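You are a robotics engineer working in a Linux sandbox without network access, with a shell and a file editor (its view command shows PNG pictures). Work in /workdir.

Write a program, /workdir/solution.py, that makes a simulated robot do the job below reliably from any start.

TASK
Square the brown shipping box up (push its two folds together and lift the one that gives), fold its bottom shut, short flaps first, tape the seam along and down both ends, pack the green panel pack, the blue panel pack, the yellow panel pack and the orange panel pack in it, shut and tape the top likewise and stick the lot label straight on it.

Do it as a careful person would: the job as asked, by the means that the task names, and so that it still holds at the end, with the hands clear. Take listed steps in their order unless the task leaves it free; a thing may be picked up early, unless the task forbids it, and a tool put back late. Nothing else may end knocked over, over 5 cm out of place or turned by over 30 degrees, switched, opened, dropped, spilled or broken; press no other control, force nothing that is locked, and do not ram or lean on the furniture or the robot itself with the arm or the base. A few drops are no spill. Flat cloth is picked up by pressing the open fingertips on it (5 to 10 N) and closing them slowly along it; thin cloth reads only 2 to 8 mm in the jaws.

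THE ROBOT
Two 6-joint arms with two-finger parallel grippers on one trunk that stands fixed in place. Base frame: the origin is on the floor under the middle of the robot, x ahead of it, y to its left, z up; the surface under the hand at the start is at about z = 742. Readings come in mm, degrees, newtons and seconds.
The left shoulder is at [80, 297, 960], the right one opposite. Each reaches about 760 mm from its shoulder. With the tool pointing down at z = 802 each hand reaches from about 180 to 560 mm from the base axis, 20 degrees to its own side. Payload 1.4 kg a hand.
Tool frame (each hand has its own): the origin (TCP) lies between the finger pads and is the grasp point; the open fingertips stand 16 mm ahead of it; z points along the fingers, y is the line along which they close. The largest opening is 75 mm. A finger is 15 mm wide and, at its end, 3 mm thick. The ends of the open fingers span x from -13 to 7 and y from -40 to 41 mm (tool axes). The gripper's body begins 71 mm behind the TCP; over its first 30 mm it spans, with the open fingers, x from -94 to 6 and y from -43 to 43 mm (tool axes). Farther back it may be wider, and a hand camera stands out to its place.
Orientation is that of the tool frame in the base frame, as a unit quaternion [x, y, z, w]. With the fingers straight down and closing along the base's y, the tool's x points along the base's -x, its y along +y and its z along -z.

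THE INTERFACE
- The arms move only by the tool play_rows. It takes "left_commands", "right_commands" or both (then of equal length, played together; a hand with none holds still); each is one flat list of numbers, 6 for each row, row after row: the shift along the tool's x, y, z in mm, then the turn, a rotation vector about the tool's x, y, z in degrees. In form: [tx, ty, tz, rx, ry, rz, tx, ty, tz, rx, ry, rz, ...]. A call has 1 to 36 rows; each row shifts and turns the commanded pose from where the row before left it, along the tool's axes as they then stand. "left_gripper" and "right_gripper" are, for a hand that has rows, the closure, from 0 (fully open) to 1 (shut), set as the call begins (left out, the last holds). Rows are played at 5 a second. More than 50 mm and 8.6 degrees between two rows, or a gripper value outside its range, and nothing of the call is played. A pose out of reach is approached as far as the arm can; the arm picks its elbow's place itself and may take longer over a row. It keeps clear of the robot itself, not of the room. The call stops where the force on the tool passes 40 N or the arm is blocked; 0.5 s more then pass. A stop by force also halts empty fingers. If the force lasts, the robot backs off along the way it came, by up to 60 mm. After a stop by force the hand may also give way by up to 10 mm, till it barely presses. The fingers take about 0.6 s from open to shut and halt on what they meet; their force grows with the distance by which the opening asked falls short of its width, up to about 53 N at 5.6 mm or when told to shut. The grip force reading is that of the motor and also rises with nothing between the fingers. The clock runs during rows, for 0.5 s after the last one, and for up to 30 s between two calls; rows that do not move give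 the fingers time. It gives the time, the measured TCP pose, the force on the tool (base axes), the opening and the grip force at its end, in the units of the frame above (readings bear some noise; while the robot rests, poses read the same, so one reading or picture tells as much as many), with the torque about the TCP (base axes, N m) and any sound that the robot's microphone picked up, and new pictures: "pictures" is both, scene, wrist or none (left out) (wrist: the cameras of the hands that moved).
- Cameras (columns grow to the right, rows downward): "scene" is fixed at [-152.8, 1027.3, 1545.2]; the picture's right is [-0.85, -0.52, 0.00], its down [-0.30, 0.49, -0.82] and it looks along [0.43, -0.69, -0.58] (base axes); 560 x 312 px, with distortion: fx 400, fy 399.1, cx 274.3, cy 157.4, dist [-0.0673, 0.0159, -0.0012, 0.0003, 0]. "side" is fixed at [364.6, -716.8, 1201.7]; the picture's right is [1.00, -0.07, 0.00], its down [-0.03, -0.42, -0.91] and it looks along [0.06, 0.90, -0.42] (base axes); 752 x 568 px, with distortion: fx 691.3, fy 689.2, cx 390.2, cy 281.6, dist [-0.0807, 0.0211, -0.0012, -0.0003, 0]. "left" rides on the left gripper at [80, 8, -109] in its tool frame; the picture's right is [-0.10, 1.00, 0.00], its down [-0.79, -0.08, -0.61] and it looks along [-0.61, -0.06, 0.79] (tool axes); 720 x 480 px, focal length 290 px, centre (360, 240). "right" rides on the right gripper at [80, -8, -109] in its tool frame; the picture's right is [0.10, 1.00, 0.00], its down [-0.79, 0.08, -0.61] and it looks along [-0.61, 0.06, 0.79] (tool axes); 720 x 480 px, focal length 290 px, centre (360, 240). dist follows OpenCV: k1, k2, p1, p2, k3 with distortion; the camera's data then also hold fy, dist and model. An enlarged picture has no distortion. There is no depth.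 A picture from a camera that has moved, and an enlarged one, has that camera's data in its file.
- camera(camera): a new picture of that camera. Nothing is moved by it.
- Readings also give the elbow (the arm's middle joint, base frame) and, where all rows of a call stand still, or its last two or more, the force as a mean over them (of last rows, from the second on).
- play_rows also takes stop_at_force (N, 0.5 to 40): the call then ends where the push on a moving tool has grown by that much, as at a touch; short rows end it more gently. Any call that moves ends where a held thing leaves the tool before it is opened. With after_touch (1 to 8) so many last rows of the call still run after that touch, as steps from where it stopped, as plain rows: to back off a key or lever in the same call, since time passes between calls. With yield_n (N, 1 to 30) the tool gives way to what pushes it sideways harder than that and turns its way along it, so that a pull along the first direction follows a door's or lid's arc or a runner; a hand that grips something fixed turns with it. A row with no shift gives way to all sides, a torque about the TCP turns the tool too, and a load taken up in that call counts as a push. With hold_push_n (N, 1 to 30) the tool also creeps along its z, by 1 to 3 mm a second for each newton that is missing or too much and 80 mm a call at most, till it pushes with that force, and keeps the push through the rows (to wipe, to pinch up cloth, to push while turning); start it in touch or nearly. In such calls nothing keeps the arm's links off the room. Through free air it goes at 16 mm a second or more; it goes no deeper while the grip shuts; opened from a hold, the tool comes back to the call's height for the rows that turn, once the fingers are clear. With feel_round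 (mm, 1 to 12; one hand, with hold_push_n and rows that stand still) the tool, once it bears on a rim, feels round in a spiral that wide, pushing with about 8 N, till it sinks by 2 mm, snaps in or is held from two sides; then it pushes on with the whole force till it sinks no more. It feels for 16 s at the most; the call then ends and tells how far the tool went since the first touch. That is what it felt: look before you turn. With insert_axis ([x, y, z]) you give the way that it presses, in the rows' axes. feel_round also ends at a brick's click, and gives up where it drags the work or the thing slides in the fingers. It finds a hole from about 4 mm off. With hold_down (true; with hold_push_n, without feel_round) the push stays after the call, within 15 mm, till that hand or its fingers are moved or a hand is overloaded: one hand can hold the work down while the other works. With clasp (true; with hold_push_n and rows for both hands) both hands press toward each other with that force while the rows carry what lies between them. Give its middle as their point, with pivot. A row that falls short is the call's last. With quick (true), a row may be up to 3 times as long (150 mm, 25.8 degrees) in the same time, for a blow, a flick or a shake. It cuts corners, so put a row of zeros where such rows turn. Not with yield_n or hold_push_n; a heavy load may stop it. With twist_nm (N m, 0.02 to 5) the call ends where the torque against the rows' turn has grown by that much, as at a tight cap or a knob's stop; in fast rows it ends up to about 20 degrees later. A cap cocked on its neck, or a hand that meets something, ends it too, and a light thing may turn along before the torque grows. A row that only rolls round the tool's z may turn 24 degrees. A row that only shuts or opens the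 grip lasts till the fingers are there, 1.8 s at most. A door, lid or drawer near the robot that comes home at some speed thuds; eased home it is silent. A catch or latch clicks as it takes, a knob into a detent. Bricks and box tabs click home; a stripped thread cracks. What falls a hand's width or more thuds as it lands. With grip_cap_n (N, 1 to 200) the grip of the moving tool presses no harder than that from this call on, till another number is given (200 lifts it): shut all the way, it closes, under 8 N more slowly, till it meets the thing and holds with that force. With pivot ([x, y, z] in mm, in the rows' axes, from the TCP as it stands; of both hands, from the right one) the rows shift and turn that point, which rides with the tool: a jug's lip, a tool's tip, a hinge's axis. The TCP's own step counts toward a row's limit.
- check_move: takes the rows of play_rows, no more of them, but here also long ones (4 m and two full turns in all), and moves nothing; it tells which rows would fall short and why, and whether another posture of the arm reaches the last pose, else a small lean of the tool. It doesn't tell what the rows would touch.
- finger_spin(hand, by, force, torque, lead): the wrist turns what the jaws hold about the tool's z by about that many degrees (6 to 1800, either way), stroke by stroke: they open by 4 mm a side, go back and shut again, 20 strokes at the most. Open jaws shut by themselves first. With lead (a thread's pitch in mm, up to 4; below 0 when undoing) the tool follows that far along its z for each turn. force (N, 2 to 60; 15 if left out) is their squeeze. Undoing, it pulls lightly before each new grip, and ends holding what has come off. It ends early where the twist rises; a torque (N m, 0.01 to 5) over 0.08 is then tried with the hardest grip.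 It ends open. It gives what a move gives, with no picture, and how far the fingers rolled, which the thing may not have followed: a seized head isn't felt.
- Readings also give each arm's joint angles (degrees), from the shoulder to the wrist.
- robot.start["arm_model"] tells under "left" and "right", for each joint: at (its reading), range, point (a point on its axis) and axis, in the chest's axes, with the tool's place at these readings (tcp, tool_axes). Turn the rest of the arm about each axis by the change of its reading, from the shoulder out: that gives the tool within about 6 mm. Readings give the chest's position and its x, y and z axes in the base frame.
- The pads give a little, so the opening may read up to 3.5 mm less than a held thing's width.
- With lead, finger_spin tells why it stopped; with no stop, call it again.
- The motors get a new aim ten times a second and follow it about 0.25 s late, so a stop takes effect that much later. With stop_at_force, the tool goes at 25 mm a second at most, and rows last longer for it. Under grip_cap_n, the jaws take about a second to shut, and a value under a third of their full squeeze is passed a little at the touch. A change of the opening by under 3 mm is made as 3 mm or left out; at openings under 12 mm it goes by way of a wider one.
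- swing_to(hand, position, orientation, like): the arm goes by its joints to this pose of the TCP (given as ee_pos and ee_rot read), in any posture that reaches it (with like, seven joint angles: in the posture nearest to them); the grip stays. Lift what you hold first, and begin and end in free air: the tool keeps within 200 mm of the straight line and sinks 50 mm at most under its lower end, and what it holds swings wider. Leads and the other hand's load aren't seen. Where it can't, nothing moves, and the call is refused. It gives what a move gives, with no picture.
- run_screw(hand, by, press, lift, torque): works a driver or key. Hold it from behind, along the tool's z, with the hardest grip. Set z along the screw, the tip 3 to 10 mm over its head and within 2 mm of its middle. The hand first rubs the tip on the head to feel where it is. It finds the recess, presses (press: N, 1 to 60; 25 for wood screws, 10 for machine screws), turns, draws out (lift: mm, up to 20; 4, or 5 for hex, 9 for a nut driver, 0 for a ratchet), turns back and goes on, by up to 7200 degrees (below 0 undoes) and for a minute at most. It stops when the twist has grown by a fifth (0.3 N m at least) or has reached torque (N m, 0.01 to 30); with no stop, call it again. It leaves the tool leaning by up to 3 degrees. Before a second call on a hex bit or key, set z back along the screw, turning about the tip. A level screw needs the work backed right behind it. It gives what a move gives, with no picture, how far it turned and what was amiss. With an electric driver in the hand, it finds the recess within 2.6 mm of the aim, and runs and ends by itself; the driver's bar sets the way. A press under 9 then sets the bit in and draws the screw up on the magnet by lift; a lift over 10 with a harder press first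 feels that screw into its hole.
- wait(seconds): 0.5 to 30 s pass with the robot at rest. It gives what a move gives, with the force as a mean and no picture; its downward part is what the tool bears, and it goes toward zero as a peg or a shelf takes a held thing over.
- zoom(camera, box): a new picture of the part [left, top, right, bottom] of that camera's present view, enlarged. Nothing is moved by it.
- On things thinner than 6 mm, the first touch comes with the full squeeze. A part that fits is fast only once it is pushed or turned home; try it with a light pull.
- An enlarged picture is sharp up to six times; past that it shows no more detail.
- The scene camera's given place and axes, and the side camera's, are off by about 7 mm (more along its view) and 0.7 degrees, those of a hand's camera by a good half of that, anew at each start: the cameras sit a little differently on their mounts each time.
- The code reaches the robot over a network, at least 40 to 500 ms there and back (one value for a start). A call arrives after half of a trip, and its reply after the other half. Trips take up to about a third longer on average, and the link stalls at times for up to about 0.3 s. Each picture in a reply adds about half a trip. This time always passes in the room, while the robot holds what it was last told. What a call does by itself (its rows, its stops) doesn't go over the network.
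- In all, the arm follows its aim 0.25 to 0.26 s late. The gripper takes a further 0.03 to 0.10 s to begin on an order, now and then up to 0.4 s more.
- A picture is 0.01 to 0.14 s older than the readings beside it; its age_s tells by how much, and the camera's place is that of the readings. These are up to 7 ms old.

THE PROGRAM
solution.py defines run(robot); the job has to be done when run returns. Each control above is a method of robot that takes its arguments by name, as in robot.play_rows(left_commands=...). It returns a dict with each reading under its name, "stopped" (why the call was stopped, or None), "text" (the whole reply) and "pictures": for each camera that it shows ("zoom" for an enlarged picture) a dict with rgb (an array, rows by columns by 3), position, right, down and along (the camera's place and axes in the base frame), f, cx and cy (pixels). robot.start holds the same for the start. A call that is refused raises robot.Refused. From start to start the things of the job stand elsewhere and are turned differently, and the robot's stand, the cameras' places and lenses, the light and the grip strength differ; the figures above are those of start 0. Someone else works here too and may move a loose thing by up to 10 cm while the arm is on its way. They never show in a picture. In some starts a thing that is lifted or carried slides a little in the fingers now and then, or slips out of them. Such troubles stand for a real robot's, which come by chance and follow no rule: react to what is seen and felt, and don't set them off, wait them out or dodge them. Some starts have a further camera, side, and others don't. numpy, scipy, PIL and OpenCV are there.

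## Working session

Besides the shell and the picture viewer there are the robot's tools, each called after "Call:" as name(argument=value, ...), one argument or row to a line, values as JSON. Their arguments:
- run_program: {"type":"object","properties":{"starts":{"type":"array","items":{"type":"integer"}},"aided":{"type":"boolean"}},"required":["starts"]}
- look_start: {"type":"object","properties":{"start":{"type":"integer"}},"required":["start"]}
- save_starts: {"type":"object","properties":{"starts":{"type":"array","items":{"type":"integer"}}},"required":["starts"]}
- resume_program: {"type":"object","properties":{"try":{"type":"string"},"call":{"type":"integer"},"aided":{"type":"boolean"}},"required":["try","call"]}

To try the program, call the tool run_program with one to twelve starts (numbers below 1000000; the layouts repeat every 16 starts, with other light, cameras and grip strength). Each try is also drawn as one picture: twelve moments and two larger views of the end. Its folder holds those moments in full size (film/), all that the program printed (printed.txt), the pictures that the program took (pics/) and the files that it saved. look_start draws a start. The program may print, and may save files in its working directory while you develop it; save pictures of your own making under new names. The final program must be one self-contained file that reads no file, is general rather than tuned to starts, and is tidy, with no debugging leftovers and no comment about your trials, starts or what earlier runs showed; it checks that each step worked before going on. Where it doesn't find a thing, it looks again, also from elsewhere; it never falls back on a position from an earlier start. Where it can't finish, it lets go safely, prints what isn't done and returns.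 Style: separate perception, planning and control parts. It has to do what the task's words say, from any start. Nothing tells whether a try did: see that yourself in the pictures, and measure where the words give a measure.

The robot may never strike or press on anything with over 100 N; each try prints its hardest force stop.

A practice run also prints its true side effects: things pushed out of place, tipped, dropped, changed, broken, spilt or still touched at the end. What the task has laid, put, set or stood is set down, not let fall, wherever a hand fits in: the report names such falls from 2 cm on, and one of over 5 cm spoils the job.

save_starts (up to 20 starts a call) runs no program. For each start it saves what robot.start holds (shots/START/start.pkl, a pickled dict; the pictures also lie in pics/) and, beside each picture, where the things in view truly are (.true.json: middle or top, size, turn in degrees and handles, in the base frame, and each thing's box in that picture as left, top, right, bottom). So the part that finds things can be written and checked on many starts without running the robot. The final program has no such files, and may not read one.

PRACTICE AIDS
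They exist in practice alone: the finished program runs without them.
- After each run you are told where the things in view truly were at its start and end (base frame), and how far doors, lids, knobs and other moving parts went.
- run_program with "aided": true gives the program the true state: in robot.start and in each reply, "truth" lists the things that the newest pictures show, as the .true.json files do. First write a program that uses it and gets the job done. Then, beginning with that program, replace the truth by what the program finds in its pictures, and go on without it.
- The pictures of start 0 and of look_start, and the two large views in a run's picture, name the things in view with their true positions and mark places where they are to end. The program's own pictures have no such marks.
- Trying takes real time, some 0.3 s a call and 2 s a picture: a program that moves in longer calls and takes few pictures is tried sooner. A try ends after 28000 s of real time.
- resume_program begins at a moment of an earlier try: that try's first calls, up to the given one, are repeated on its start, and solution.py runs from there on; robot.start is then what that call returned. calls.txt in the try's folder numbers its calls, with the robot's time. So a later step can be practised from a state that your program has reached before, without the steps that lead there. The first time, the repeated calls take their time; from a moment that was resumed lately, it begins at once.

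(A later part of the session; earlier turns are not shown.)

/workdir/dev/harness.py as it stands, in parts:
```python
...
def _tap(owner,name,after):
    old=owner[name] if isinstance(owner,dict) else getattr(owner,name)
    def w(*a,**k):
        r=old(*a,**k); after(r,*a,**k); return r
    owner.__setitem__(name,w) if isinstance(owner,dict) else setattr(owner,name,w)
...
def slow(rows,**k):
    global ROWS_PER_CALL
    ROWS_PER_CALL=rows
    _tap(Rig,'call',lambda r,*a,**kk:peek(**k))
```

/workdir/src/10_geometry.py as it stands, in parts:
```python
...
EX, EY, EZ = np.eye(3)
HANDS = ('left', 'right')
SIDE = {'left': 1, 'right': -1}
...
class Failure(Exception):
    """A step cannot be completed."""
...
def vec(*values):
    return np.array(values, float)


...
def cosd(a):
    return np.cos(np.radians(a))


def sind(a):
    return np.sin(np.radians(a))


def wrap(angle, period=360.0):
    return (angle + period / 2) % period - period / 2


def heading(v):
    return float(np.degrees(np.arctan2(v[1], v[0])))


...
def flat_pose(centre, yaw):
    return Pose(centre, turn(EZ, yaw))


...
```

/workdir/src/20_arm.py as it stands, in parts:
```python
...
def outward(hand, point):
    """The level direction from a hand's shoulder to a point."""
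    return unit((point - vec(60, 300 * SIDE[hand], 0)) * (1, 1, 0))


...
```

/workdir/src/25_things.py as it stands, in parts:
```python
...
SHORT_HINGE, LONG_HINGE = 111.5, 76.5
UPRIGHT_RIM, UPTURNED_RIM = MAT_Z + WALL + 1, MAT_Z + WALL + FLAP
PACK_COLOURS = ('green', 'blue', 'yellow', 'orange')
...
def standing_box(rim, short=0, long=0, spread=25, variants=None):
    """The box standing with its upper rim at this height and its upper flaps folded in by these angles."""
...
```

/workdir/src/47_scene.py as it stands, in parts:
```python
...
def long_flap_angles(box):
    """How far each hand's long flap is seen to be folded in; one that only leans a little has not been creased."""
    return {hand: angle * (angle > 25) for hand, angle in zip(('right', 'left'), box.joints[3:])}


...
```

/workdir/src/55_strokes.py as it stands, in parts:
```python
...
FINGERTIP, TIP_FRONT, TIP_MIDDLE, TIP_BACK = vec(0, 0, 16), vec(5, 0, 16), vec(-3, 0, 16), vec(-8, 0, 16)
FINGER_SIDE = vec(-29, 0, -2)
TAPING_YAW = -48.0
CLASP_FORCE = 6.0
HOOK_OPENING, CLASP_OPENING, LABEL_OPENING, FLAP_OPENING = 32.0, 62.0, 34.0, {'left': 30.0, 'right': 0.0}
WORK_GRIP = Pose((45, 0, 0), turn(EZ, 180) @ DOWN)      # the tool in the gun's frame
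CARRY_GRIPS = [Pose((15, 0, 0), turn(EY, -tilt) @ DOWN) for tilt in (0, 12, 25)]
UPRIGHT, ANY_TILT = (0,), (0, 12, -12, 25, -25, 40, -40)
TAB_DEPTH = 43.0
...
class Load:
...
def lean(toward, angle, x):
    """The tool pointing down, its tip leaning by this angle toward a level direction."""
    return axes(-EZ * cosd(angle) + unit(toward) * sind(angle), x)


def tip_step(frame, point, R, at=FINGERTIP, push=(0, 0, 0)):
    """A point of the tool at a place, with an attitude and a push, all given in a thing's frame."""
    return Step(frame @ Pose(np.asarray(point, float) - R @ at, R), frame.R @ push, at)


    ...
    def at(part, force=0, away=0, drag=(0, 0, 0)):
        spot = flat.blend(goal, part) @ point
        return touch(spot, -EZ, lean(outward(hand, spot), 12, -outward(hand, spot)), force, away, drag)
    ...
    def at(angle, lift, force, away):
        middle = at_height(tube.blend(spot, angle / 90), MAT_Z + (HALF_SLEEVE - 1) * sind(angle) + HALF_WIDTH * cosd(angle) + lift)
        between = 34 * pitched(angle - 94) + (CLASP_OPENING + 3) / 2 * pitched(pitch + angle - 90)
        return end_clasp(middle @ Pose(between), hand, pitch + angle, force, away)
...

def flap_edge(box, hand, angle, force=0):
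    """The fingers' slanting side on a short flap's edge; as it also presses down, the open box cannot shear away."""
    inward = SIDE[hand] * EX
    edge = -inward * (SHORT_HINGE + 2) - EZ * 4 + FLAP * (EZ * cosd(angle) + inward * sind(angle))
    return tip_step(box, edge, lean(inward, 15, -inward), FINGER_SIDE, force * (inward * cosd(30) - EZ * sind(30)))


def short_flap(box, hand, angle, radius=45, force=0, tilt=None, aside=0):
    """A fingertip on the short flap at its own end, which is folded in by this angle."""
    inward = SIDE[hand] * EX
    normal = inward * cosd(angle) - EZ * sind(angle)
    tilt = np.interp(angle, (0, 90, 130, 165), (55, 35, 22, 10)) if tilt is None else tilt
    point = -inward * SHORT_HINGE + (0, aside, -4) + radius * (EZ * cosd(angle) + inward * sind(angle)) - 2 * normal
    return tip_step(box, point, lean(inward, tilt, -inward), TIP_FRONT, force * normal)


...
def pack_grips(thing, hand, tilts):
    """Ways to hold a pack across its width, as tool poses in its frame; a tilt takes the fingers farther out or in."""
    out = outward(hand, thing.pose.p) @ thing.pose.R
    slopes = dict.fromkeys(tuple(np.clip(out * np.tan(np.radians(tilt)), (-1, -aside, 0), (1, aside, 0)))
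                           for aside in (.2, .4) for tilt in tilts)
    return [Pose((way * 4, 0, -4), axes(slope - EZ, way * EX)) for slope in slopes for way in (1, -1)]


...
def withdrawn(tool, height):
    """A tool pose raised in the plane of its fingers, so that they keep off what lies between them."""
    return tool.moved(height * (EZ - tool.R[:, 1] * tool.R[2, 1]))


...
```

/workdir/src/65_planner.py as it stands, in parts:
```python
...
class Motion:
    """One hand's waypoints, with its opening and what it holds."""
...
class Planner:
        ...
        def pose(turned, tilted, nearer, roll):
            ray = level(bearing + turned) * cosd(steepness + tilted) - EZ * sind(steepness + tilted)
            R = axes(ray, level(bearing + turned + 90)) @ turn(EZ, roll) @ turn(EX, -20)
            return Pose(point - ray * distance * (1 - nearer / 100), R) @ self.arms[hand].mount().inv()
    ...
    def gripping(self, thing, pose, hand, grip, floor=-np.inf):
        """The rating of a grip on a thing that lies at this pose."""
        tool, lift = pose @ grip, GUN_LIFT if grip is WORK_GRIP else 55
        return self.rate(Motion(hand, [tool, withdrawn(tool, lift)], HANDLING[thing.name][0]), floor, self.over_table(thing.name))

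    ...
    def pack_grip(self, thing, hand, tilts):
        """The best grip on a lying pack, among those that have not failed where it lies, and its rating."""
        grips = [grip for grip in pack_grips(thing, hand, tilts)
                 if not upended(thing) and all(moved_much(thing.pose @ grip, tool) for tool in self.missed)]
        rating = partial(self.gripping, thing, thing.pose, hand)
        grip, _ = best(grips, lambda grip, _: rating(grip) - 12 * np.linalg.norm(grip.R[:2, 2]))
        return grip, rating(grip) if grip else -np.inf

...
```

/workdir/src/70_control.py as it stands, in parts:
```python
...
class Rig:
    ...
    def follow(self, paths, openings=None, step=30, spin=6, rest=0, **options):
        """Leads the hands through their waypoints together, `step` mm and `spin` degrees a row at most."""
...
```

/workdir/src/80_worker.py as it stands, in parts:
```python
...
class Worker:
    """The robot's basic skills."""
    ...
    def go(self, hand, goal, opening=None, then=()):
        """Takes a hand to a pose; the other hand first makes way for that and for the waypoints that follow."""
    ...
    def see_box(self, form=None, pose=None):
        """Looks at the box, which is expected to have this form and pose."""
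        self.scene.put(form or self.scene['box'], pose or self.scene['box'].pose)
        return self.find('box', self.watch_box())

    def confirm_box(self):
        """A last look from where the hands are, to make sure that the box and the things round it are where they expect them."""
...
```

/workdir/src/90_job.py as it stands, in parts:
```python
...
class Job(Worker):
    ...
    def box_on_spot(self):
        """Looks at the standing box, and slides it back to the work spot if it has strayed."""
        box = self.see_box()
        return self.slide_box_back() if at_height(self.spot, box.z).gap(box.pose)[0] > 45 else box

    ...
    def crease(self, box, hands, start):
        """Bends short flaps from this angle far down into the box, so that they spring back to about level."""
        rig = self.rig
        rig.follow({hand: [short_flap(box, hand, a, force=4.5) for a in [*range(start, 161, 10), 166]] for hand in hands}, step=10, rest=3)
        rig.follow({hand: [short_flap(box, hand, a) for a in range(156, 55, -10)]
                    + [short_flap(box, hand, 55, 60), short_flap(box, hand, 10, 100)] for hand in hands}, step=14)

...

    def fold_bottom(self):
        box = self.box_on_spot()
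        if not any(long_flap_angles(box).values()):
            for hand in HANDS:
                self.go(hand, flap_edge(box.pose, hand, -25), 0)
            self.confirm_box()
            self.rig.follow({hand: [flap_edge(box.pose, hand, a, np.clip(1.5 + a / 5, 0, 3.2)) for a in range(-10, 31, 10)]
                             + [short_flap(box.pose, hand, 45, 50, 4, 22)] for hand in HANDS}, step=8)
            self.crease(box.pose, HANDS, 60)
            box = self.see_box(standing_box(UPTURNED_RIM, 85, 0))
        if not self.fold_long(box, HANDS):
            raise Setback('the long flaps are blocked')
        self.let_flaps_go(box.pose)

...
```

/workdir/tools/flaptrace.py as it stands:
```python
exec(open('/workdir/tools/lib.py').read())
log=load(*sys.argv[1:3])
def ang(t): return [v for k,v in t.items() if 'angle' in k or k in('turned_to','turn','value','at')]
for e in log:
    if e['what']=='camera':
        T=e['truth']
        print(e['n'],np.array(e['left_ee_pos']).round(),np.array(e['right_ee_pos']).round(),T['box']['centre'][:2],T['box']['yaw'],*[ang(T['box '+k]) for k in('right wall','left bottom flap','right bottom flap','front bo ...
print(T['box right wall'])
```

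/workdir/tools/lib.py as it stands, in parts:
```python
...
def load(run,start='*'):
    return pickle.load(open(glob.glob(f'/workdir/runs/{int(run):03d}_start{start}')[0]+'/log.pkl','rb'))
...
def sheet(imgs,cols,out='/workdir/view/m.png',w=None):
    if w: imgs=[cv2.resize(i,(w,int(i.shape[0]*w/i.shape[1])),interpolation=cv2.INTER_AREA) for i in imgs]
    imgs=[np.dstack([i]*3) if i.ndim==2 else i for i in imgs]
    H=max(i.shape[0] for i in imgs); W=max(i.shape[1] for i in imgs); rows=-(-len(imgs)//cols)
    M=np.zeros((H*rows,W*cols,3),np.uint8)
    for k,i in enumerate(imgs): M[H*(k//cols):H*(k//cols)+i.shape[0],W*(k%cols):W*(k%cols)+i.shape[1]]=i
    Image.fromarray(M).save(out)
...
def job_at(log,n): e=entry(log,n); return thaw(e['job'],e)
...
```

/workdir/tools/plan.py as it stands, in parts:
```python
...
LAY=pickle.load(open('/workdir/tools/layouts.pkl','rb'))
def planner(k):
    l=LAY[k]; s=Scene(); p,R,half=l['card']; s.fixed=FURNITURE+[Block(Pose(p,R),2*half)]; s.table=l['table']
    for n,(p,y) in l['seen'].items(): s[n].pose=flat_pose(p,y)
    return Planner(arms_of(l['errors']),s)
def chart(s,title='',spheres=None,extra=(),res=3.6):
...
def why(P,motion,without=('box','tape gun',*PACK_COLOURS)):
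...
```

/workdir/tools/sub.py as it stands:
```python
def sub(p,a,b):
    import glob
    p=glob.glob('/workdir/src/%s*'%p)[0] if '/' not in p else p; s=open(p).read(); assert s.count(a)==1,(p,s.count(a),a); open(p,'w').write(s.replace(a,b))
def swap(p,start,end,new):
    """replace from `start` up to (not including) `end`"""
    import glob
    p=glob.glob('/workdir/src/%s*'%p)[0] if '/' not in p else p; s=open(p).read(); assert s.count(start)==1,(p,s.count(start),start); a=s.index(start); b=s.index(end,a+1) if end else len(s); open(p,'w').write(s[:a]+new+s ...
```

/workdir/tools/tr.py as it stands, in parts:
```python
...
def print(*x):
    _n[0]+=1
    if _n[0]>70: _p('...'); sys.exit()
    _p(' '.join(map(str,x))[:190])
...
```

View /workdir/view/m.png

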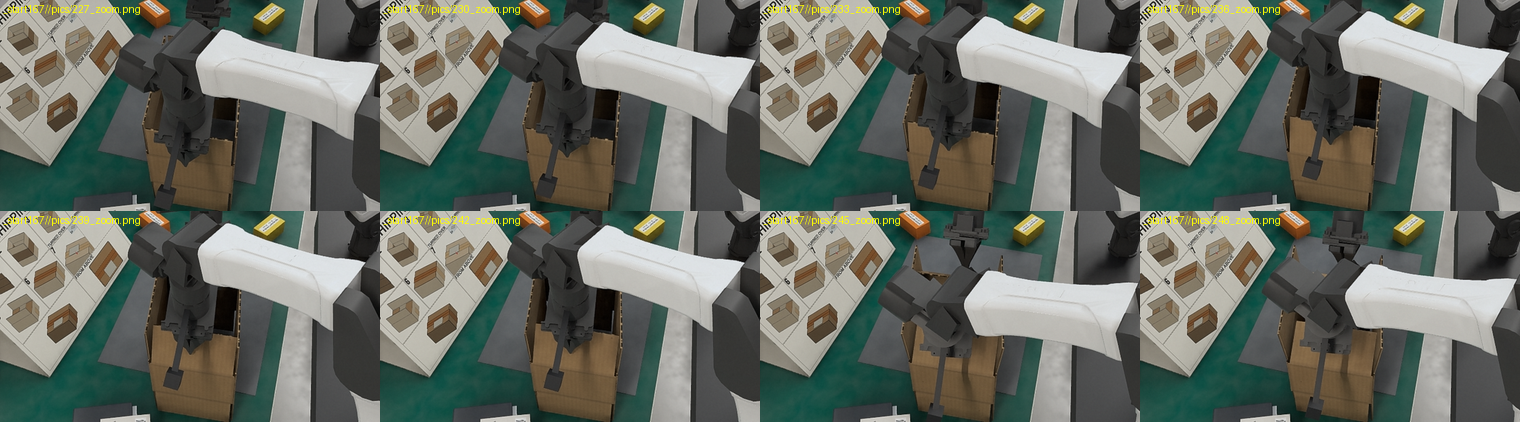

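```bash
cd /workdir && sed -i "s/^def ang(t):.*/def ang(t): return t['now']/; \$d" tools/flaptrace.py; python3 tools/flaptrace.py 95 167; echo; python3 tools/flaptrace.py 91 167; cat > /tmp/a.py <<'E'
exec(open('/workdir/tools/lib.py').read())
for d in sorted(glob.glob('/workdir/runs/0[89]*_start*')):
    if int(d.split('/')[-1][:3]) not in(84,87,90): continue
    log=pickle.load(open(d+'/log.pkl','rb'))
    es=[e for e in log if e['what']=='camera' and 'fold_bottom' in e['where']]
    a=[e for e in es if 'confirm_box' in e['where']]
    if not a: continue
    b=[e for e in es if e['n']>a[0]['n']]
    if not b: continue
    f=lambda e:[e['truth']['box']['yaw']]+[e['truth']['box '+k]['now'] for k in('right wall','left bottom flap','right bottom flap','front bottom flap','back bottom flap')]
    print(d.split('/')[-1],f(a[0])[:2],f(b[0]))
E
python3 /tmp/a.py
```

```text
183 [ 331.  114. 1056.] [ 331.  -82. 1060.] [318.0, 18.0] -87.0 86.8 0.0 -0.0 0.0 0.0 0.0
187 [386. 185. 973.] [ 401. -155.  973.] [318.0, 18.0] -87.0 86.8 0.0 -0.0 0.0 0.0 0.0
189 [386. 167. 981.] [ 398. -138.  981.] [318.0, 18.0] -87.0 86.8 0.0 -0.0 0.0 0.0 0.0
192 [387. 149. 980.] [ 399. -120.  981.] [318.0, 18.0] -87.0 86.7 0.3 -0.0 0.0 0.0 0.3
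195 [387. 135. 980.] [ 398. -105.  980.] [318.0, 17.0] -87.0 86.0 8.9 8.5 0.0 0.0 0.3
198 [386. 120. 977.] [398. -91. 977.] [318.0, 17.0] -87.0 86.0 19.9 18.6 0.0 0.0 0.3
201 [388. 113. 971.] [394. -86. 967.] [319.0, 17.0] -85.0 83.9 27.3 25.0 -0.3 -0.1 0.3
204 [388. 109. 968.] [392. -81. 966.] [320.0, 17.0] -83.0 81.9 32.9 30.4 -2.3 -1.9 0.3
207 [389. 106. 956.] [394. -78. 954.] [322.0, 17.0] -83.0 81.9 48.2 44.8 -5.7 -4.8 -0.9
210 [392. 102. 952.] [395. -73. 950.] [325.0, 17.0] -83.0 82.6 55.2 53.6 -6.8 -6.4 -2.9

189 [386. 151. 972.] [ 397. -123.  973.] [318.0, 18.0] -87.0 86.8 0.0 -0.0 0.0 0.0 0.3
192 [387. 140. 973.] [ 397. -112.  972.] [318.0, 14.0] -86.0 86.8 2.8 2.3 0.0 0.0 0.3
195 [388. 131. 975.] [ 395. -102.  972.] [327.0, 13.0] -67.0 67.3 4.6 4.0 0.0 0.0 0.3
198 [385. 110. 975.] [392. -81. 975.] [326.0, 16.0] -53.0 48.6 3.8 3.0 -0.7 -0.1 0.3
201 [385.  99. 962.] [395. -65. 975.] [322.0, 25.0] -48.0 38.2 3.5 2.7 -1.2 -0.4 0.3
204 [384.  93. 946.] [394. -61. 948.] [316.0, 25.0] -42.0 34.6 3.3 2.2 -1.4 -0.4 0.3
084_start132 [-94.0, 85.7] [-94.0, 87.4, 99.9, 100.4, -1.5, -1.5]
084_start134 [-96.0, 88.1] [-95.0, 89.8, -0.0, -0.0, 0.4, -0.0]
084_start135 [-87.0, 89.5] [-87.0, 89.1, 93.2, 93.1, 0.1, -0.0]
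084_start137 [-90.0, 88.0] [-90.0, 87.9, 92.8, 92.8, 0.4, -0.0]
084_start138 [-90.0, 85.2] [-90.0, 87.4, 96.6, 96.8, -1.5, -1.4]
084_start139 [-96.0, 89.2] [-96.0, 89.1, 92.6, 92.6, 0.0, -0.0]
084_start141 [-92.0, 87.1] [-92.0, 87.4, 92.3, 92.6, -0.6, -0.7]
084_start142 [-96.0, 87.0] [-97.0, 87.4, 99.6, 99.8, -1.5, -1.4]
084_start144 [-90.0, 89.3] [-90.0, 89.1, 93.2, 91.5, 0.0, 0.0]
084_start145 [-92.0, 87.2] [-92.0, 87.4, 99.6, 99.9, -0.6, -0.7]
084_start146 [-96.0, 88.0] [-96.0, 87.8, 92.4, 92.1, 0.1, 0.1]
084_start147 [-97.0, 87.0] [-97.0, 87.5, 92.5, 92.6, -0.6, -0.9]
087_start148 [-94.0, 85.6] [-94.0, 87.5, 92.9, 92.8, -1.5, -1.4]
087_start149 [-91.0, 87.4] [-91.0, 87.4, -0.0, -0.0, 0.4, 0.2]
087_start151 [-87.0, 87.5] [-86.0, 87.4, 96.5, 96.7, 0.0, -0.0]
087_start152 [-92.0, 86.5] [-92.0, 87.5, 91.8, 92.1, -1.5, -1.5]
087_start153 [-91.0, 90.4] [-91.0, 90.1, 92.7, 92.6, 0.1, 0.0]
087_start155 [-96.0, 88.7] [-96.0, 88.7, 92.1, 92.3, 0.1, 0.0]
087_start156 [-94.0, 89.6] [-94.0, 89.5, 93.0, 93.1, 0.0, 0.0]
087_start157 [-91.0, 86.1] [-91.0, 87.4, 100.1, 100.4, -1.5, -1.5]
087_start159 [-98.0, 90.2] [-96.0, 89.9, 0.8, -0.0, -0.0, 0.1]
087_start160 [-87.0, 89.5] [-87.0, 89.4, 93.7, 93.6, 0.5, 0.0]
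087_start162 [-95.0, 87.4] [-95.0, 87.6, 94.3, 94.1, -0.3, -0.5]
087_start163 [-97.0, 86.8] [-97.0, 87.4, 100.1, 100.4, -1.2, -1.4]
090_start164 [-95.0, 86.0] [-95.0, 87.5, 92.9, 92.3, -1.5, -1.5]
090_start165 [-90.0, 87.9] [-90.0, 87.8, 92.4, 91.9, 0.9, -0.0]
090_start166 [-93.0, 88.7] [-93.0, 88.4, 91.5, 92.7, 0.5, 0.0]
090_start167 [-87.0, 86.8] [-28.0, 51.6, 1.4, 1.2, -0.3, -0.1]
090_start168 [-95.0, 88.3] [-95.0, 88.0, 92.3, 92.3, 0.0, -0.0]
090_start169 [-91.0, 88.3] [-90.0, 88.1, 92.3, 91.7, -0.0, 0.0]
090_start170 [-91.0, 85.4] [-91.0, 87.4, 94.6, 94.8, -1.5, -1.5]
090_start171 [-98.0, 90.9] [-98.0, 90.3, 93.0, 93.1, 0.0, -0.0]
090_start172 [-94.0, 89.0] [-94.0, 89.0, 92.5, 92.5, 0.2, 0.1]
090_start173 [-91.0, 85.7] [-91.0, 87.5, 92.8, 92.9, -1.5, -1.5]
090_start178 [-98.0, 87.1] [-98.0, 87.4, 94.6, 94.7, -0.3, -0.7]
090_start179 [-97.0, 86.8] [-97.0, 87.4, 99.8, 100.0, -1.0, -1.4]
```

```bash
cd /workdir && cat > /tmp/e.py <<'E'
exec(open('/workdir/tools/sub.py').read())
sub('90','short_flap(box.pose, hand, 45, 50, 4, 22)','short_flap(box.pose, hand, 45, 55, 4, 22)')
E
python3 /tmp/e.py; ./build.py 90_167@3 last=3
```

```text
resume 090_start167 call 179 step 3
```

Call:
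resume_program(
  try="090_start167",
  call=179,
  aided=true,
)

```text
start 167: the program ran to its end; ended at 883 s after 310 calls; force stops 0; side effects: none; picture: runs/096_start167/film.png
truly, at the start (base frame, mm): brown shipping box middle [363.0, -91.0, 744.0], turned -82.0 degrees; green panel pack middle [317.0, 171.0, 760.0], turned 103.0 degrees; brown shipping box inside top [319.0, -96.0, 820.0], turned -82.0 degrees; blue panel pack middle [550.0, 85.0, 760.0], turned -9.0 degrees; yellow panel pack middle [388.0, -400.0, 761.0], turned 53.0 degrees; orange panel pack middle [596.0, -414.0, 761.0], turned -40.0 degrees; lot label middle [493.0, 214.0, 815.0], turned -74.0 degrees; red tape gun middle [430.0, -578.0, 769.0], turned -22.0 degrees; brown shipping box right bottom flap middle [303.0, -285.0, 746.0], turned to -0.0 degrees (shut 90.0, open 0.0); label feeder middle [529.0, 224.0, 777.0], turned -74.0 degrees; brown shipping box right wall middle [387.0, -274.0, 746.0], turned to 2.0 degrees (shut 90.0, open 0.0); brown shipping box back bottom flap middle [294.0, -251.0, 753.0], turned to 0.0 degrees (shut 90.0, open 0.0); brown shipping box back wall middle [383.0, -239.0, 753.0], turned to 178.0 degrees (shut 90.0, open 0.0); brown shipping box right top flap middle [471.0, -263.0, 746.0], turned to -0.0 degrees (shut 90.0, open 0.0); brown shipping box back top flap middle [471.0, -228.0, 753.0], turned to 0.0 degrees (shut 90.0, open 0.0)
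truly, at the end (base frame, mm): brown shipping box middle [314.0, -15.0, 868.0], turned -43.0 degrees; green panel pack middle [302.0, 220.0, 760.0], turned 116.0 degrees; blue panel pack middle [500.0, 359.0, 760.0], turned 8.0 degrees; yellow panel pack middle [281.0, -442.0, 760.0], turned 57.0 degrees; orange panel pack middle [596.0, -414.0, 761.0], turned -40.0 degrees; lot label middle [493.0, 214.0, 815.0], turned -74.0 degrees; brown shipping box left bottom flap middle [309.0, 79.0, 953.0], turned to 9.7 degrees (shut 90.0, open 0.0); brown shipping box left wall middle [307.0, 85.0, 868.0], turned to 59.5 degrees (shut 90.0, open 0.0); brown shipping box front bottom flap middle [311.0, -19.0, 957.0], turned to -8.0 degrees (shut 90.0, open 0.0); brown shipping box left top flap middle [307.0, 85.0, 784.0], turned to 0.0 degrees (shut 90.0, open 0.0); brown shipping box right bottom flap middle [467.0, -66.0, 953.0], turned to 7.1 degrees (shut 90.0, open 0.0); brown shipping box back bottom flap middle [462.0, 31.0, 957.0], turned to -2.8 degrees (shut 90.0, open 0.0); brown shipping box right wall middle [468.0, -70.0, 868.0], turned to 59.5 degrees (shut 90.0, open 0.0); brown shipping box front top flap middle [314.0, -15.0, 780.0], turned to 0.0 degrees (shut 90.0, open 0.0); brown shipping box back wall middle [461.0, 29.0, 868.0], turned to 120.5 degrees (shut 90.0, open 0.0); brown shipping box right top flap middle [468.0, -71.0, 784.0], turned to -1.3 degrees (shut 90.0, open 0.0)
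truly, parts that move: brown shipping box right bottom flap turns from 90 (shut) to 0 (open) degrees: -0 at the start, -0 to 20.3 on the way, 7.1 at the end; brown shipping box right wall turns from 90 (shut) to 0 (open) degrees: 2 at the start, 2 to 86.8 on the way, 59.5 at the end; brown shipping box back bottom flap turns from 90 (shut) to 0 (open) degrees: 0 at the start, -13.1 to 0 on the way, -2.8 at the end; brown shipping box back wall turns from 90 (shut) to 0 (open) degrees: 178 at the start, 93.2 to 178 on the way, 120.5 at the end; brown shipping box right top flap turns from 90 (shut) to 0 (open) degrees: -0 at the start, -2.2 to -0 on the way, -1.3 at the end; brown shipping box back top flap turns from 90 (shut) to 0 (open) degrees: 0 at the start, 0 to 4.3 on the way, 0.8 at the end; brown shipping box left bottom flap turns from 90 (shut) to 0 (open) degrees: 0 at the start, 0 to 19.8 on the way, 9.7 at the end; brown shipping box front bottom flap turns from 90 (shut) to 0 (open) degrees: 0 at the start, -16.3 to 0 on the way, -8 at the end
[239] Trying again: the box is not to be seen.
[289] Trying again: the box is not to be seen.
[339] Trying again: the box is not to be seen.
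[389] Trying again: the box is not to be seen.
[439] Trying again: the box is not to be seen.
[489] EXC step 3 Setback('the box is not to be seen')
[489] ['persist:1929', 'fold_bottom:2344', 'box_on_spot:2291', 'see_box:2017', 'find:1998']
```

```bash
cd /workdir && python3 tools/flaptrace.py 92 167; cat > /tmp/e.py <<'E'
exec(open('/workdir/tools/sub.py').read())
swap('55','def flap_edge(','def short_flap(box','''def short_flap_start(box, hand, angle, force=0, radius=62):
    """One finger's pad on a short flap; unlike a fingertip it does not slide, and so keeps the open box from shearing away."""
    inward = SIDE[hand] * EX
    normal = inward * cosd(angle) - EZ * sind(angle)
    point = -inward * SHORT_HINGE - EZ * 4 + radius * (EZ * cosd(angle) + inward * sind(angle)) - 2 * normal
    return tip_step(box, point, lean(inward, 15, -EY), TIP_MIDDLE + EY * SIDE[hand] * PAD_OPENING / 2, force * normal)


''')
sub('55','''FINGER_SIDE = vec(-29, 0, -2)
''','''PAD_OPENING = 40.0
''')
swap('90','''                self.go(hand, flap_edge(box.pose, hand, -25), 0)''','''            box = self.see_box(standing_box(UPTURNED_RIM, 85, 0))''','''                self.go(hand, at(hand, -12, 0, 100), PAD_OPENING)
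            self.confirm_box()
            self.rig.follow({hand: [at(hand, a, np.clip(a / 5, 0, 3.3)) for a in range(-12, 90, 9)]
                             + [at(hand, 50), at(hand, 25), at(hand, 10, 0, 90)] for hand in HANDS}, step=8)
            self.rig.follow({hand: [short_flap(box.pose, hand, 10, 90)] for hand in HANDS}, dict.fromkeys(HANDS, 0))
            self.rig.follow({hand: [short_flap(box.pose, hand, 30)] for hand in HANDS}, step=12)
            self.crease(box.pose, HANDS, 60)
''')
sub('90','''        if not any(long_flap_angles(box).values()):
            for hand''','''        at = partial(short_flap_start, box.pose)
        if not any(long_flap_angles(box).values()):
            for hand''')
E
python3 /tmp/e.py; cat > dev/x6.py <<'E'
def main(job):
    old=Worker.confirm_box
    def c(s):
        old(s); slow(5)
    Worker.confirm_box=c
    def stop(*a): raise Failure('enough')
    _tap(Job,'crease',stop)
    job.fold_bottom()
E
./build.py 90_167@3 dev/x6.py
```

```text
189 [386. 153. 970.] [ 396. -125.  971.] [318.0, 18.0] -87.0 86.8 0.0 -0.0 0.0 0.0 0.3
192 [386. 144. 968.] [ 396. -115.  968.] [318.0, 15.0] -86.0 86.8 0.1 -0.0 0.0 0.0 0.3
195 [387. 135. 970.] [ 395. -106.  968.] [317.0, 14.0] -86.0 86.5 8.1 7.2 0.0 0.0 0.3
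198 [383. 121. 968.] [390. -92. 966.] [331.0, 11.0] -57.0 57.4 2.8 1.5 -0.9 -0.7 0.3
201 [384. 113. 967.] [392. -83. 968.] [325.0, 13.0] -51.0 49.9 2.8 1.7 -1.2 -0.7 0.3
204 [385. 105. 964.] [394. -74. 969.] [321.0, 16.0] -48.0 43.7 2.8 2.1 -1.3 -0.7 0.2
207 [384.  97. 953.] [396. -63. 969.] [319.0, 24.0] -45.0 36.7 2.8 2.3 -1.3 -0.7 -0.0
210 [384.  95. 945.] [397. -57. 966.] [317.0, 25.0] -42.0 35.0 1.9 1.8 -1.3 -0.7 -0.5
resume 090_start167 call 179 step 3
```

Call:
resume_program(
  try="090_start167",
  call=179,
  aided=true,
)

```text
start 167: the program ran to its end; ended at 460 s after 77 calls; force stops 0; side effects: none; picture: runs/097_start167/film.png
truly, at the start (base frame, mm): brown shipping box middle [363.0, -91.0, 744.0], turned -82.0 degrees; green panel pack middle [317.0, 171.0, 760.0], turned 103.0 degrees; brown shipping box inside top [319.0, -96.0, 820.0], turned -82.0 degrees; blue panel pack middle [550.0, 85.0, 760.0], turned -9.0 degrees; yellow panel pack middle [388.0, -400.0, 761.0], turned 53.0 degrees; orange panel pack middle [596.0, -414.0, 761.0], turned -40.0 degrees; lot label middle [493.0, 214.0, 815.0], turned -74.0 degrees; red tape gun middle [430.0, -578.0, 769.0], turned -22.0 degrees; brown shipping box right bottom flap middle [303.0, -285.0, 746.0], turned to -0.0 degrees (shut 90.0, open 0.0); label feeder middle [529.0, 224.0, 777.0], turned -74.0 degrees; brown shipping box right wall middle [387.0, -274.0, 746.0], turned to 2.0 degrees (shut 90.0, open 0.0); brown shipping box back bottom flap middle [294.0, -251.0, 753.0], turned to 0.0 degrees (shut 90.0, open 0.0); brown shipping box back wall middle [383.0, -239.0, 753.0], turned to 178.0 degrees (shut 90.0, open 0.0); brown shipping box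 right top flap middle [471.0, -263.0, 746.0], turned to -0.0 degrees (shut 90.0, open 0.0); brown shipping box back top flap middle [471.0, -228.0, 753.0], turned to 0.0 degrees (shut 90.0, open 0.0)
truly, at the end (base frame, mm): brown shipping box middle [319.0, 13.0, 868.0], turned -87.0 degrees; green panel pack middle [302.0, 220.0, 760.0], turned 116.0 degrees; brown shipping box inside top [395.0, 18.0, 913.0], turned -87.0 degrees; blue panel pack middle [500.0, 359.0, 760.0], turned 8.0 degrees; yellow panel pack middle [281.0, -442.0, 760.0], turned 57.0 degrees; orange panel pack middle [596.0, -414.0, 761.0], turned -40.0 degrees; lot label middle [493.0, 214.0, 815.0], turned -74.0 degrees; brown shipping box left bottom flap middle [390.0, 89.0, 909.0], turned to 99.4 degrees (shut 90.0, open 0.0); brown shipping box right bottom flap middle [401.0, -59.0, 909.0], turned to 99.3 degrees (shut 90.0, open 0.0); brown shipping box front bottom flap middle [318.0, 13.0, 957.0], turned to -0.8 degrees (shut 90.0, open 0.0); brown shipping box back bottom flap middle [473.0, 16.0, 957.0], turned to -0.5 degrees (shut 90.0, open 0.0); brown shipping box left wall middle [390.0, 126.0, 868.0], turned to 87.7 degrees (shut 90.0, open 0.0); brown shipping box right wall middle [402.0, -97.0, 868.0], turned to 87.7 degrees (shut 90.0, open 0.0); brown shipping box back wall middle [472.0, 16.0, 868.0], turned to 92.3 degrees (shut 90.0, open 0.0); brown shipping box left top flap middle [390.0, 126.0, 784.0], turned to 0.0 degrees (shut 90.0, open 0.0); brown shipping box right top flap middle [401.0, -97.0, 784.0], turned to -0.0 degrees (shut 90.0, open 0.0)
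truly, parts that move: brown shipping box right bottom flap turns from 90 (shut) to 0 (open) degrees: -0 at the start, -0 to 169.7 on the way, 99.3 at the end; brown shipping box right wall turns from 90 (shut) to 0 (open) degrees: 2 at the start, 2 to 87.7 on the way, 87.7 at the end; brown shipping box back bottom flap turns from 90 (shut) to 0 (open) degrees: 0 at the start, -0.8 to 0 on the way, -0.5 at the end; brown shipping box back wall turns from 90 (shut) to 0 (open) degrees: 178 at the start, 92.3 to 178 on the way, 92.3 at the end; brown shipping box right top flap turns from 90 (shut) to 0 (open) degrees: -0 at the start, -0 to -0 on the way, -0 at the end; brown shipping box back top flap turns from 90 (shut) to 0 (open) degrees: 0 at the start, 0 to 0 on the way, 0 at the end; brown shipping box left bottom flap turns from 90 (shut) to 0 (open) degrees: 0 at the start, 0 to 169.6 on the way, 99.4 at the end; brown shipping box front bottom flap turns from 90 (shut) to 0 (open) degrees: 0 at the start, -0.8 to 0 on the way, -0.8 at the end
[256] EXC step 3 Failure('enough')
[256] ['run:2664', 'main:2693', 'fold_bottom:2355', 'w:2644', 'stop:2691']
```

```bash
cd /workdir && python3 tools/flaptrace.py 97 167
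```

```text
183 [ 331.  114. 1056.] [ 331.  -82. 1060.] [318.0, 18.0] -87.0 86.8 0.0 -0.0 0.0 0.0 0.0
187 [ 384.  131. 1032.] [ 396. -100. 1033.] [318.0, 18.0] -87.0 86.8 0.0 -0.0 0.0 0.0 0.0
189 [386. 124. 993.] [394. -93. 993.] [318.0, 18.0] -87.0 86.8 0.0 -0.0 0.0 0.0 0.0
192 [385. 104. 998.] [394. -74. 999.] [318.0, 15.0] -87.0 86.7 4.9 4.3 0.0 0.0 0.0
195 [384.  87. 995.] [395. -56. 996.] [318.0, 14.0] -86.0 86.5 18.5 20.5 0.0 0.0 0.0
198 [384.  66. 983.] [394. -35. 984.] [318.0, 14.0] -86.0 86.5 41.2 42.4 0.0 0.0 0.0
201 [384.  51. 963.] [394. -20. 964.] [318.0, 14.0] -86.0 86.9 65.9 65.4 -0.8 -0.8 0.0
204 [390.  48. 955.] [398. -17. 955.] [323.0, 13.0] -86.0 87.3 73.7 74.2 -0.8 -0.1 0.0
207 [387.  57. 970.] [394. -27. 971.] [318.0, 13.0] -87.0 87.6 58.6 58.3 -0.8 -0.5 0.0
210 [387.  83. 989.] [393. -53. 988.] [318.0, 13.0] -87.0 87.6 39.2 39.5 -0.8 -0.5 0.0
213 [ 386.   94. 1021.] [ 393.  -65. 1025.] [318.0, 13.0] -87.0 87.6 39.2 39.5 -0.8 -0.5 0.0
216 [ 387.  101. 1022.] [ 395.  -72. 1021.] [318.0, 13.0] -87.0 87.6 39.2 39.5 -0.8 -0.5 0.0
219 [ 388.  110. 1020.] [ 395.  -80. 1020.] [318.0, 13.0] -87.0 87.6 39.2 39.5 -0.8 -0.5 0.0
222 [ 389.  118. 1019.] [ 397.  -88. 1018.] [318.0, 13.0] -87.0 87.6 39.2 39.5 -0.8 -0.5 0.0
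225 [ 388.  120. 1021.] [ 395.  -92. 1018.] [318.0, 13.0] -87.0 87.6 39.2 39.5 -0.8 -0.5 0.0
228 [390. 111. 972.] [397. -82. 973.] [318.0, 13.0] -87.0 87.6 39.2 39.5 -0.8 -0.5 0.0
231 [388.  90. 947.] [393. -61. 946.] [319.0, 13.0] -87.0 87.5 73.0 72.8 -0.8 -0.5 0.0
234 [388.  87. 909.] [395. -60. 911.] [319.0, 13.0] -87.0 87.5 125.7 123.1 -0.8 -0.5 0.0
237 [386. 112. 888.] [395. -84. 890.] [319.0, 14.0] -87.0 87.5 169.6 169.7 -0.8 -0.5 0.0
240 [386. 112. 888.] [394. -84. 890.] [319.0, 14.0] -87.0 87.5 169.6 169.7 -0.8 -0.5 0.0
243 [391.  84. 902.] [397. -56. 902.] [319.0, 13.0] -87.0 87.7 132.4 132.5 -0.8 -0.5 0.0
246 [390.  82. 936.] [394. -54. 934.] [319.0, 13.0] -87.0 87.7 99.4 99.3 -0.8 -0.5 0.0
249 [389.  83. 965.] [395. -54. 965.] [319.0, 13.0] -87.0 87.7 99.4 99.3 -0.8 -0.5 0.0
252 [ 388.  112. 1014.] [ 396.  -82. 1013.] [319.0, 13.0] -87.0 87.7 99.4 99.3 -0.8 -0.5 0.0
255 [ 388.  119. 1023.] [ 395.  -89. 1024.] [319.0, 13.0] -87.0 87.7 99.4 99.3 -0.8 -0.5 0.0
```

```bash
cd /workdir && cat > /tmp/e.py <<'E'
exec(open('/workdir/tools/sub.py').read())
sub('55','''PAD_OPENING = 40.0
''','')
sub('55',"""HOOK_OPENING, CLASP_OPENING, LABEL_OPENING, FLAP_OPENING = 32.0, 62.0, 34.0, {'left': 30.0, 'right': 0.0}
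""","""HOOK_OPENING, CLASP_OPENING, LABEL_OPENING, PAD_OPENING = 32.0, 62.0, 34.0, 30.0
FLAP_OPENING = {'left': PAD_OPENING, 'right': 0.0}
""")
sub('55','lean(inward, 15, -EY), TIP_MIDDLE + EY','lean(inward, 19, -EY), TIP_MIDDLE + EY')
swap('90','''    def fold_bottom(self):''','''            box = self.see_box(standing_box(UPTURNED_RIM, 85, 0))''','''    def start_short_flaps(self, box):
        """Bends both short flaps in far enough that they stay between the long ones and brace the open box."""
        at = partial(short_flap_start, box)
        for hand in HANDS:
            self.go(hand, at(hand, -12, 0, 100), PAD_OPENING)
        self.confirm_box()
        self.rig.follow({hand: [at(hand, a, np.clip(a / 5, 0, 3.3)) for a in range(-12, 70, 9)]
                         + [at(hand, 50), at(hand, 20), at(hand, 10, 0, 95)] for hand in HANDS}, step=8)

    def fold_bottom(self):
        box = self.box_on_spot()
        if not any(long_flap_angles(box).values()):
            if box.joints[1:3].min() < 25:
                self.start_short_flaps(box.pose)
            self.rig.follow({hand: [short_flap(box.pose, hand, 10, 95), short_flap(box.pose, hand, 25)] for hand in HANDS},
                            dict.fromkeys(HANDS, 0), step=14)
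            self.crease(box.pose, HANDS, 60)
''')
E
python3 /tmp/e.py; cat tools/displaced.py; cat tools/plan.py | head -40
```

```text
exec(open('tools/plan.py').read())
rng=np.random.default_rng(0); ims=[]; tot={}; CASES=[]
for k in sorted(LAY):
    P=planner(k); s=P.scene; S=SPOTS[k]; flat=s['box'].pose
    for state,(form,pose) in dict(flat=(sleeve(),flat),tube=(sleeve(88),S['goal']@Pose(EX*S['shift'])),standing=(standing_box(UPRIGHT_RIM),at_height(S['spot'],UPRIGHT_RIM))).items():
        s.put(form,pose)
        for c in PACK_COLOURS:
            home=s[c].pose
            for i in range(3):
                for _ in range(50):
                    p=home.moved(level(rng.uniform(0,360))*rng.uniform(40,100)); sp=placed_spheres(p,s[c].spheres)
                    if s.inset(sp)>10 and Space(s.blocks(c)[1:]).gaps(sp).min()>3: break
                else: continue
                s[c].pose=p; hand='left' if p.p[1]>S['spot'].p[1] else 'right'
                sc=P.pack_grip(s[c],hand,(0,12,-12,25,-25,40,-40))[1]
                tot.setdefault(state,[]).append(sc)
                if sc<-3:
                    ims.append(chart(s,'%d %s %s %.0f'%(k,state,c,sc),res=5)); CASES.append((k,state,c,p.p,p.R))
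            s[c].pose=home
for st,v in tot.items(): v=np.array(v); print(st,len(v),(v<-10).mean(),(v<-3).mean())
pickle.dump(CASES,open('/workdir/tools/displaced.pkl','wb'))
sheet(ims[::max(1,len(ims)//30)][:30],5)
exec(open('/workdir/tools/lib.py').read())
LAY=pickle.load(open('/workdir/tools/layouts.pkl','rb'))
def planner(k):
    l=LAY[k]; s=Scene(); p,R,half=l['card']; s.fixed=FURNITURE+[Block(Pose(p,R),2*half)]; s.table=l['table']
    for n,(p,y) in l['seen'].items(): s[n].pose=flat_pose(p,y)
    return Planner(arms_of(l['errors']),s)
def chart(s,title='',spheres=None,extra=(),res=3.6):
    im=np.full((int(720/res),int(1440/res),3),255,np.uint8); px=lambda P:np.round(np.column_stack([640-np.asarray(P)[:,1],800-np.asarray(P)[:,0]])/res).astype(np.int32)
    cv2.fillConvexPoly(im,px(s.table),(205,235,215))
    for x in range(100,800,100): im[px([(x,0)])[0,1],::4]=120
    for y in range(-700,601,100): im[::4,px([(0,y)])[0,0]]=120 if y else 0
    for x in spheres if spheres is not None else (): cv2.circle(im,tuple(px([x])[0].tolist()),int(x[3]/res),(255,150,255),1)
    c=s.fixed[2]; cv2.polylines(im,[px(c.pose@np.array([(-28,-235,-165),(-28,235,-165)]))],False,(0,0,0),2)
    for n,t in s.items():
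        for b in t.blocks() if t.pose else (): cv2.fillConvexPoly(im,cv2.convexHull(px(b.corners())),{'box':MC['card'],'tape gun':(255,0,0),'lot label':(90,90,90),**MC}[n])
    for b in extra: cv2.polylines(im,[cv2.convexHull(px(b.corners()))],True,(0,0,255),1)
    cv2.putText(im,str(title),(3,15),0,.5,(0,0,0)); return im
def why(P,motion,without=('box','tape gun',*PACK_COLOURS)):
    r=P.rate(motion); worst=(r,'reach')
    obs={'table':P.scene.fixed[:1],'trunk':P.scene.fixed[1:2],'card':P.scene.fixed[2:3],**{n:t.blocks() for n,t in P.scene.items() if n not in without and t.pose}}
    for k,st in enumerate(motion.steps):
        sp=P.spheres(motion,st)
        for n,b in obs.items():
            g=Space(b).gaps(sp); i=g.argmin(); part='fing' if i<38 else 'body' if i<53 else 'cam' if i<59 else 'load' if i<len(sp)-17 else 'wrist' if i<len(sp)-13 else 'arm'
            worst=min(worst,(g[i],'%s/%s@%d'%(n.split()[-1],part,k)))
    return worst
SPOTS={k:{a:(Pose(*b) if isinstance(b,tuple) else b) for a,b in v.items()} for i in '01' for k,v in pickle.load(open('/workdir/tools/spots%s.pkl'%i,'rb')).items()}
```

```bash
cd /workdir && cat > /tmp/e.py <<'E'
exec(open('/workdir/tools/sub.py').read())
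sub('90','''            self.rig.follow({hand: [short_flap(box.pose, hand, 10, 95), short_flap(box.pose, hand, 25)] for hand in HANDS},
                            dict.fromkeys(HANDS, 0), step=14)
''','''            for hand in HANDS:
                self.go(hand, short_flap(box.pose, hand, 10, 100), 0)
            self.rig.follow({hand: [short_flap(box.pose, hand, 25)] for hand in HANDS}, step=14)
''')
E
python3 /tmp/e.py; cat > /tmp/a.py <<'E'
exec(open('/workdir/tools/plan.py').read())
rs=[]
for k in sorted(LAY):
    P=planner(k); s=P.scene
    for c in PACK_COLOURS:
        p=s[c].pose; h='left' if p.p[1]>0 else 'right'
        rs.append((round(np.hypot(p.p[0]-60,p.p[1]-300*SIDE[h])),round(abs(wrap(p.yaw-heading(outward(h,p.p)),180))),k,c[0]))
print(sorted(rs)[::-1][:24])
P=planner(10); s=P.scene
for n in s: s[n].pose=None
s.fixed=s.fixed[:2]
for tilts in ((0,25,40),(0,25,40,55,68)):
    print(tilts)
    for rel in (0,20,40,60,75,90):
        row=[]
        for r in range(560,741,20):
            t=s['blue']; t.pose=flat_pose((60+r,300,780),rel)
            row.append(round(P.pack_grip(t,'left',tilts)[1]))
        print(rel,row)
E
python3 /tmp/a.py
```

```text
[(586, 1, 10, 'b'), (550, 29, 7, 'o'), (550, 12, 15, 'o'), (535, 14, 7, 'b'), (534, 13, 11, 'g'), (514, 4, 12, 'b'), (508, 15, 10, 'o'), (501, 25, 4, 'o'), (495, 25, 5, 'b'), (489, 78, 8, 'b'), (486, 78, 2, 'b'), (485, 7, 11, 'o'), (475, 8, 5, 'o'), (473, 22, 14, 'o'), (455, 60, 12, 'o'), (454, 82, 2, 'g'), (453, 54, 6, 'o'), (447, 2, 0, 'o'), (438, 55, 9, 'o'), (434, 86, 3, 'o'), (432, 12, 1, 'b'), (422, 51, 6, 'g'), (417, 15, 2, 'o'), (415, 47, 14, 'b')]
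(0, 25, 40)
0 [20, 20, 20, 20, 20, 20, -26, -31, -61, -90]
20 [20, 20, 20, 20, 20, 20, 10, -26, -49, -79]
40 [20, 20, 20, 19, 20, 20, 4, -26, -48, -48]
60 [20, 20, 20, 20, 20, 12, 10, -26, -50, -80]
75 [20, 20, 20, 20, 20, -4, -28, -58, -88, -118]
90 [20, 20, 20, 20, 11, -26, -49, -79, -109, -138]
(0, 25, 40, 55, 68)
0 [20, 20, 20, 20, 20, 20, 20, -26, -32, -61]
20 [20, 20, 20, 20, 20, 20, 20, 19, -26, -40]
40 [20, 20, 20, 19, 20, 20, 20, 20, -26, -38]
60 [20, 20, 20, 20, 20, 20, 20, -26, -35, -65]
75 [20, 20, 20, 20, 20, 9, -28, -51, -81, -111]
90 [20, 20, 20, 20, 11, -26, -49, -79, -109, -138]
```

```bash
cd /workdir && cat > /tmp/a.py <<'E'
exec(open('/workdir/tools/plan.py').read())
log=load(90,170); job=job_at(log,-1); P=job.plan; s=job.scene; t=s['blue']
print(t.pose.p,t.pose.yaw)
for tilts in ((0,25,40),(55,),(68,)):
  for g in pack_grips(t,'left',tilts):
    tool=t.pose@g; print(tilts,g.R[:,2],g.p,why(P,Motion('left',[tool,withdrawn(tool,55)],58),('blue',)),P.gripping(t,t.pose,'left',g))
sheet([chart(s,res=2)],1)
E
python3 /tmp/a.py
```

```text
[741.1 285.  780. ] 0.3335437590329205
(0, 25, 40) [ 0. -0. -1.] [ 4.  0. -4.] (np.float64(-183.2713338145519), 'reach') -183.2713338145519
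(0, 25, 40) [ 0. -0. -1.] [-4.  0. -4.] (np.float64(-254.18105349780404), 'reach') -254.18105349780404
(0, 25, 40) [ 0.4 -0.  -0.9] [ 4.  0. -4.] (np.float64(-182.95769790935938), 'reach') -182.95769790935938
(0, 25, 40) [ 0.4 -0.  -0.9] [-4.  0. -4.] (np.float64(-96.94946176125899), 'reach') -96.94946176125899
(0, 25, 40) [ 0.6 -0.  -0.8] [ 4.  0. -4.] (np.float64(-181.9846816634989), 'reach') -181.9846816634989
(0, 25, 40) [ 0.6 -0.  -0.8] [-4.  0. -4.] (np.float64(-26.442343018595384), 'reach') -26.442343018595384
(55,) [ 0.7 -0.  -0.7] [ 4.  0. -4.] (np.float64(-180.39635772008), 'reach') -180.39635772008
(55,) [ 0.7 -0.  -0.7] [-4.  0. -4.] (np.float64(19.64891963129146), 'card/fing@0') 19.64891963129146
(68,) [ 0.7 -0.  -0.7] [ 4.  0. -4.] (np.float64(-177.85353371625976), 'reach') -177.85353371625976
(68,) [ 0.7 -0.  -0.7] [-4.  0. -4.] (20.0, 'reach') 20.0
```

View /workdir/view/m.png

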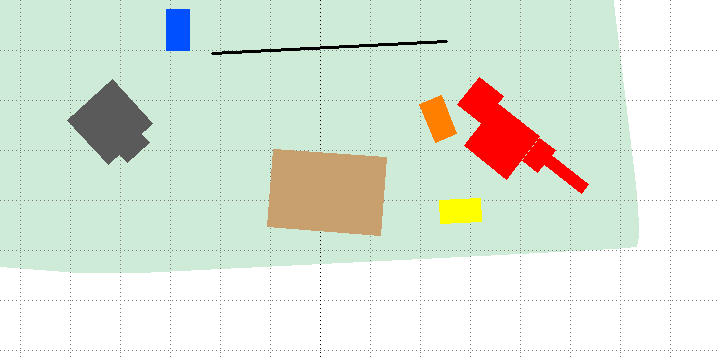

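```bash
cd /workdir && cat > /tmp/e.py <<'E'
exec(open('/workdir/tools/sub.py').read())
sub('55','(0, 12, -12, 25, -25, 40, -40)','(0, 12, -12, 25, -25, 40, -40, 50)')
sub('55','(-1, -aside, 0), (1, aside, 0)','(-1.2, -aside, 0), (1.2, aside, 0)')
E
python3 /tmp/e.py; ./build.py 90_170@7 last=7
```

```text
resume 090_start170 call 317 step 7
```

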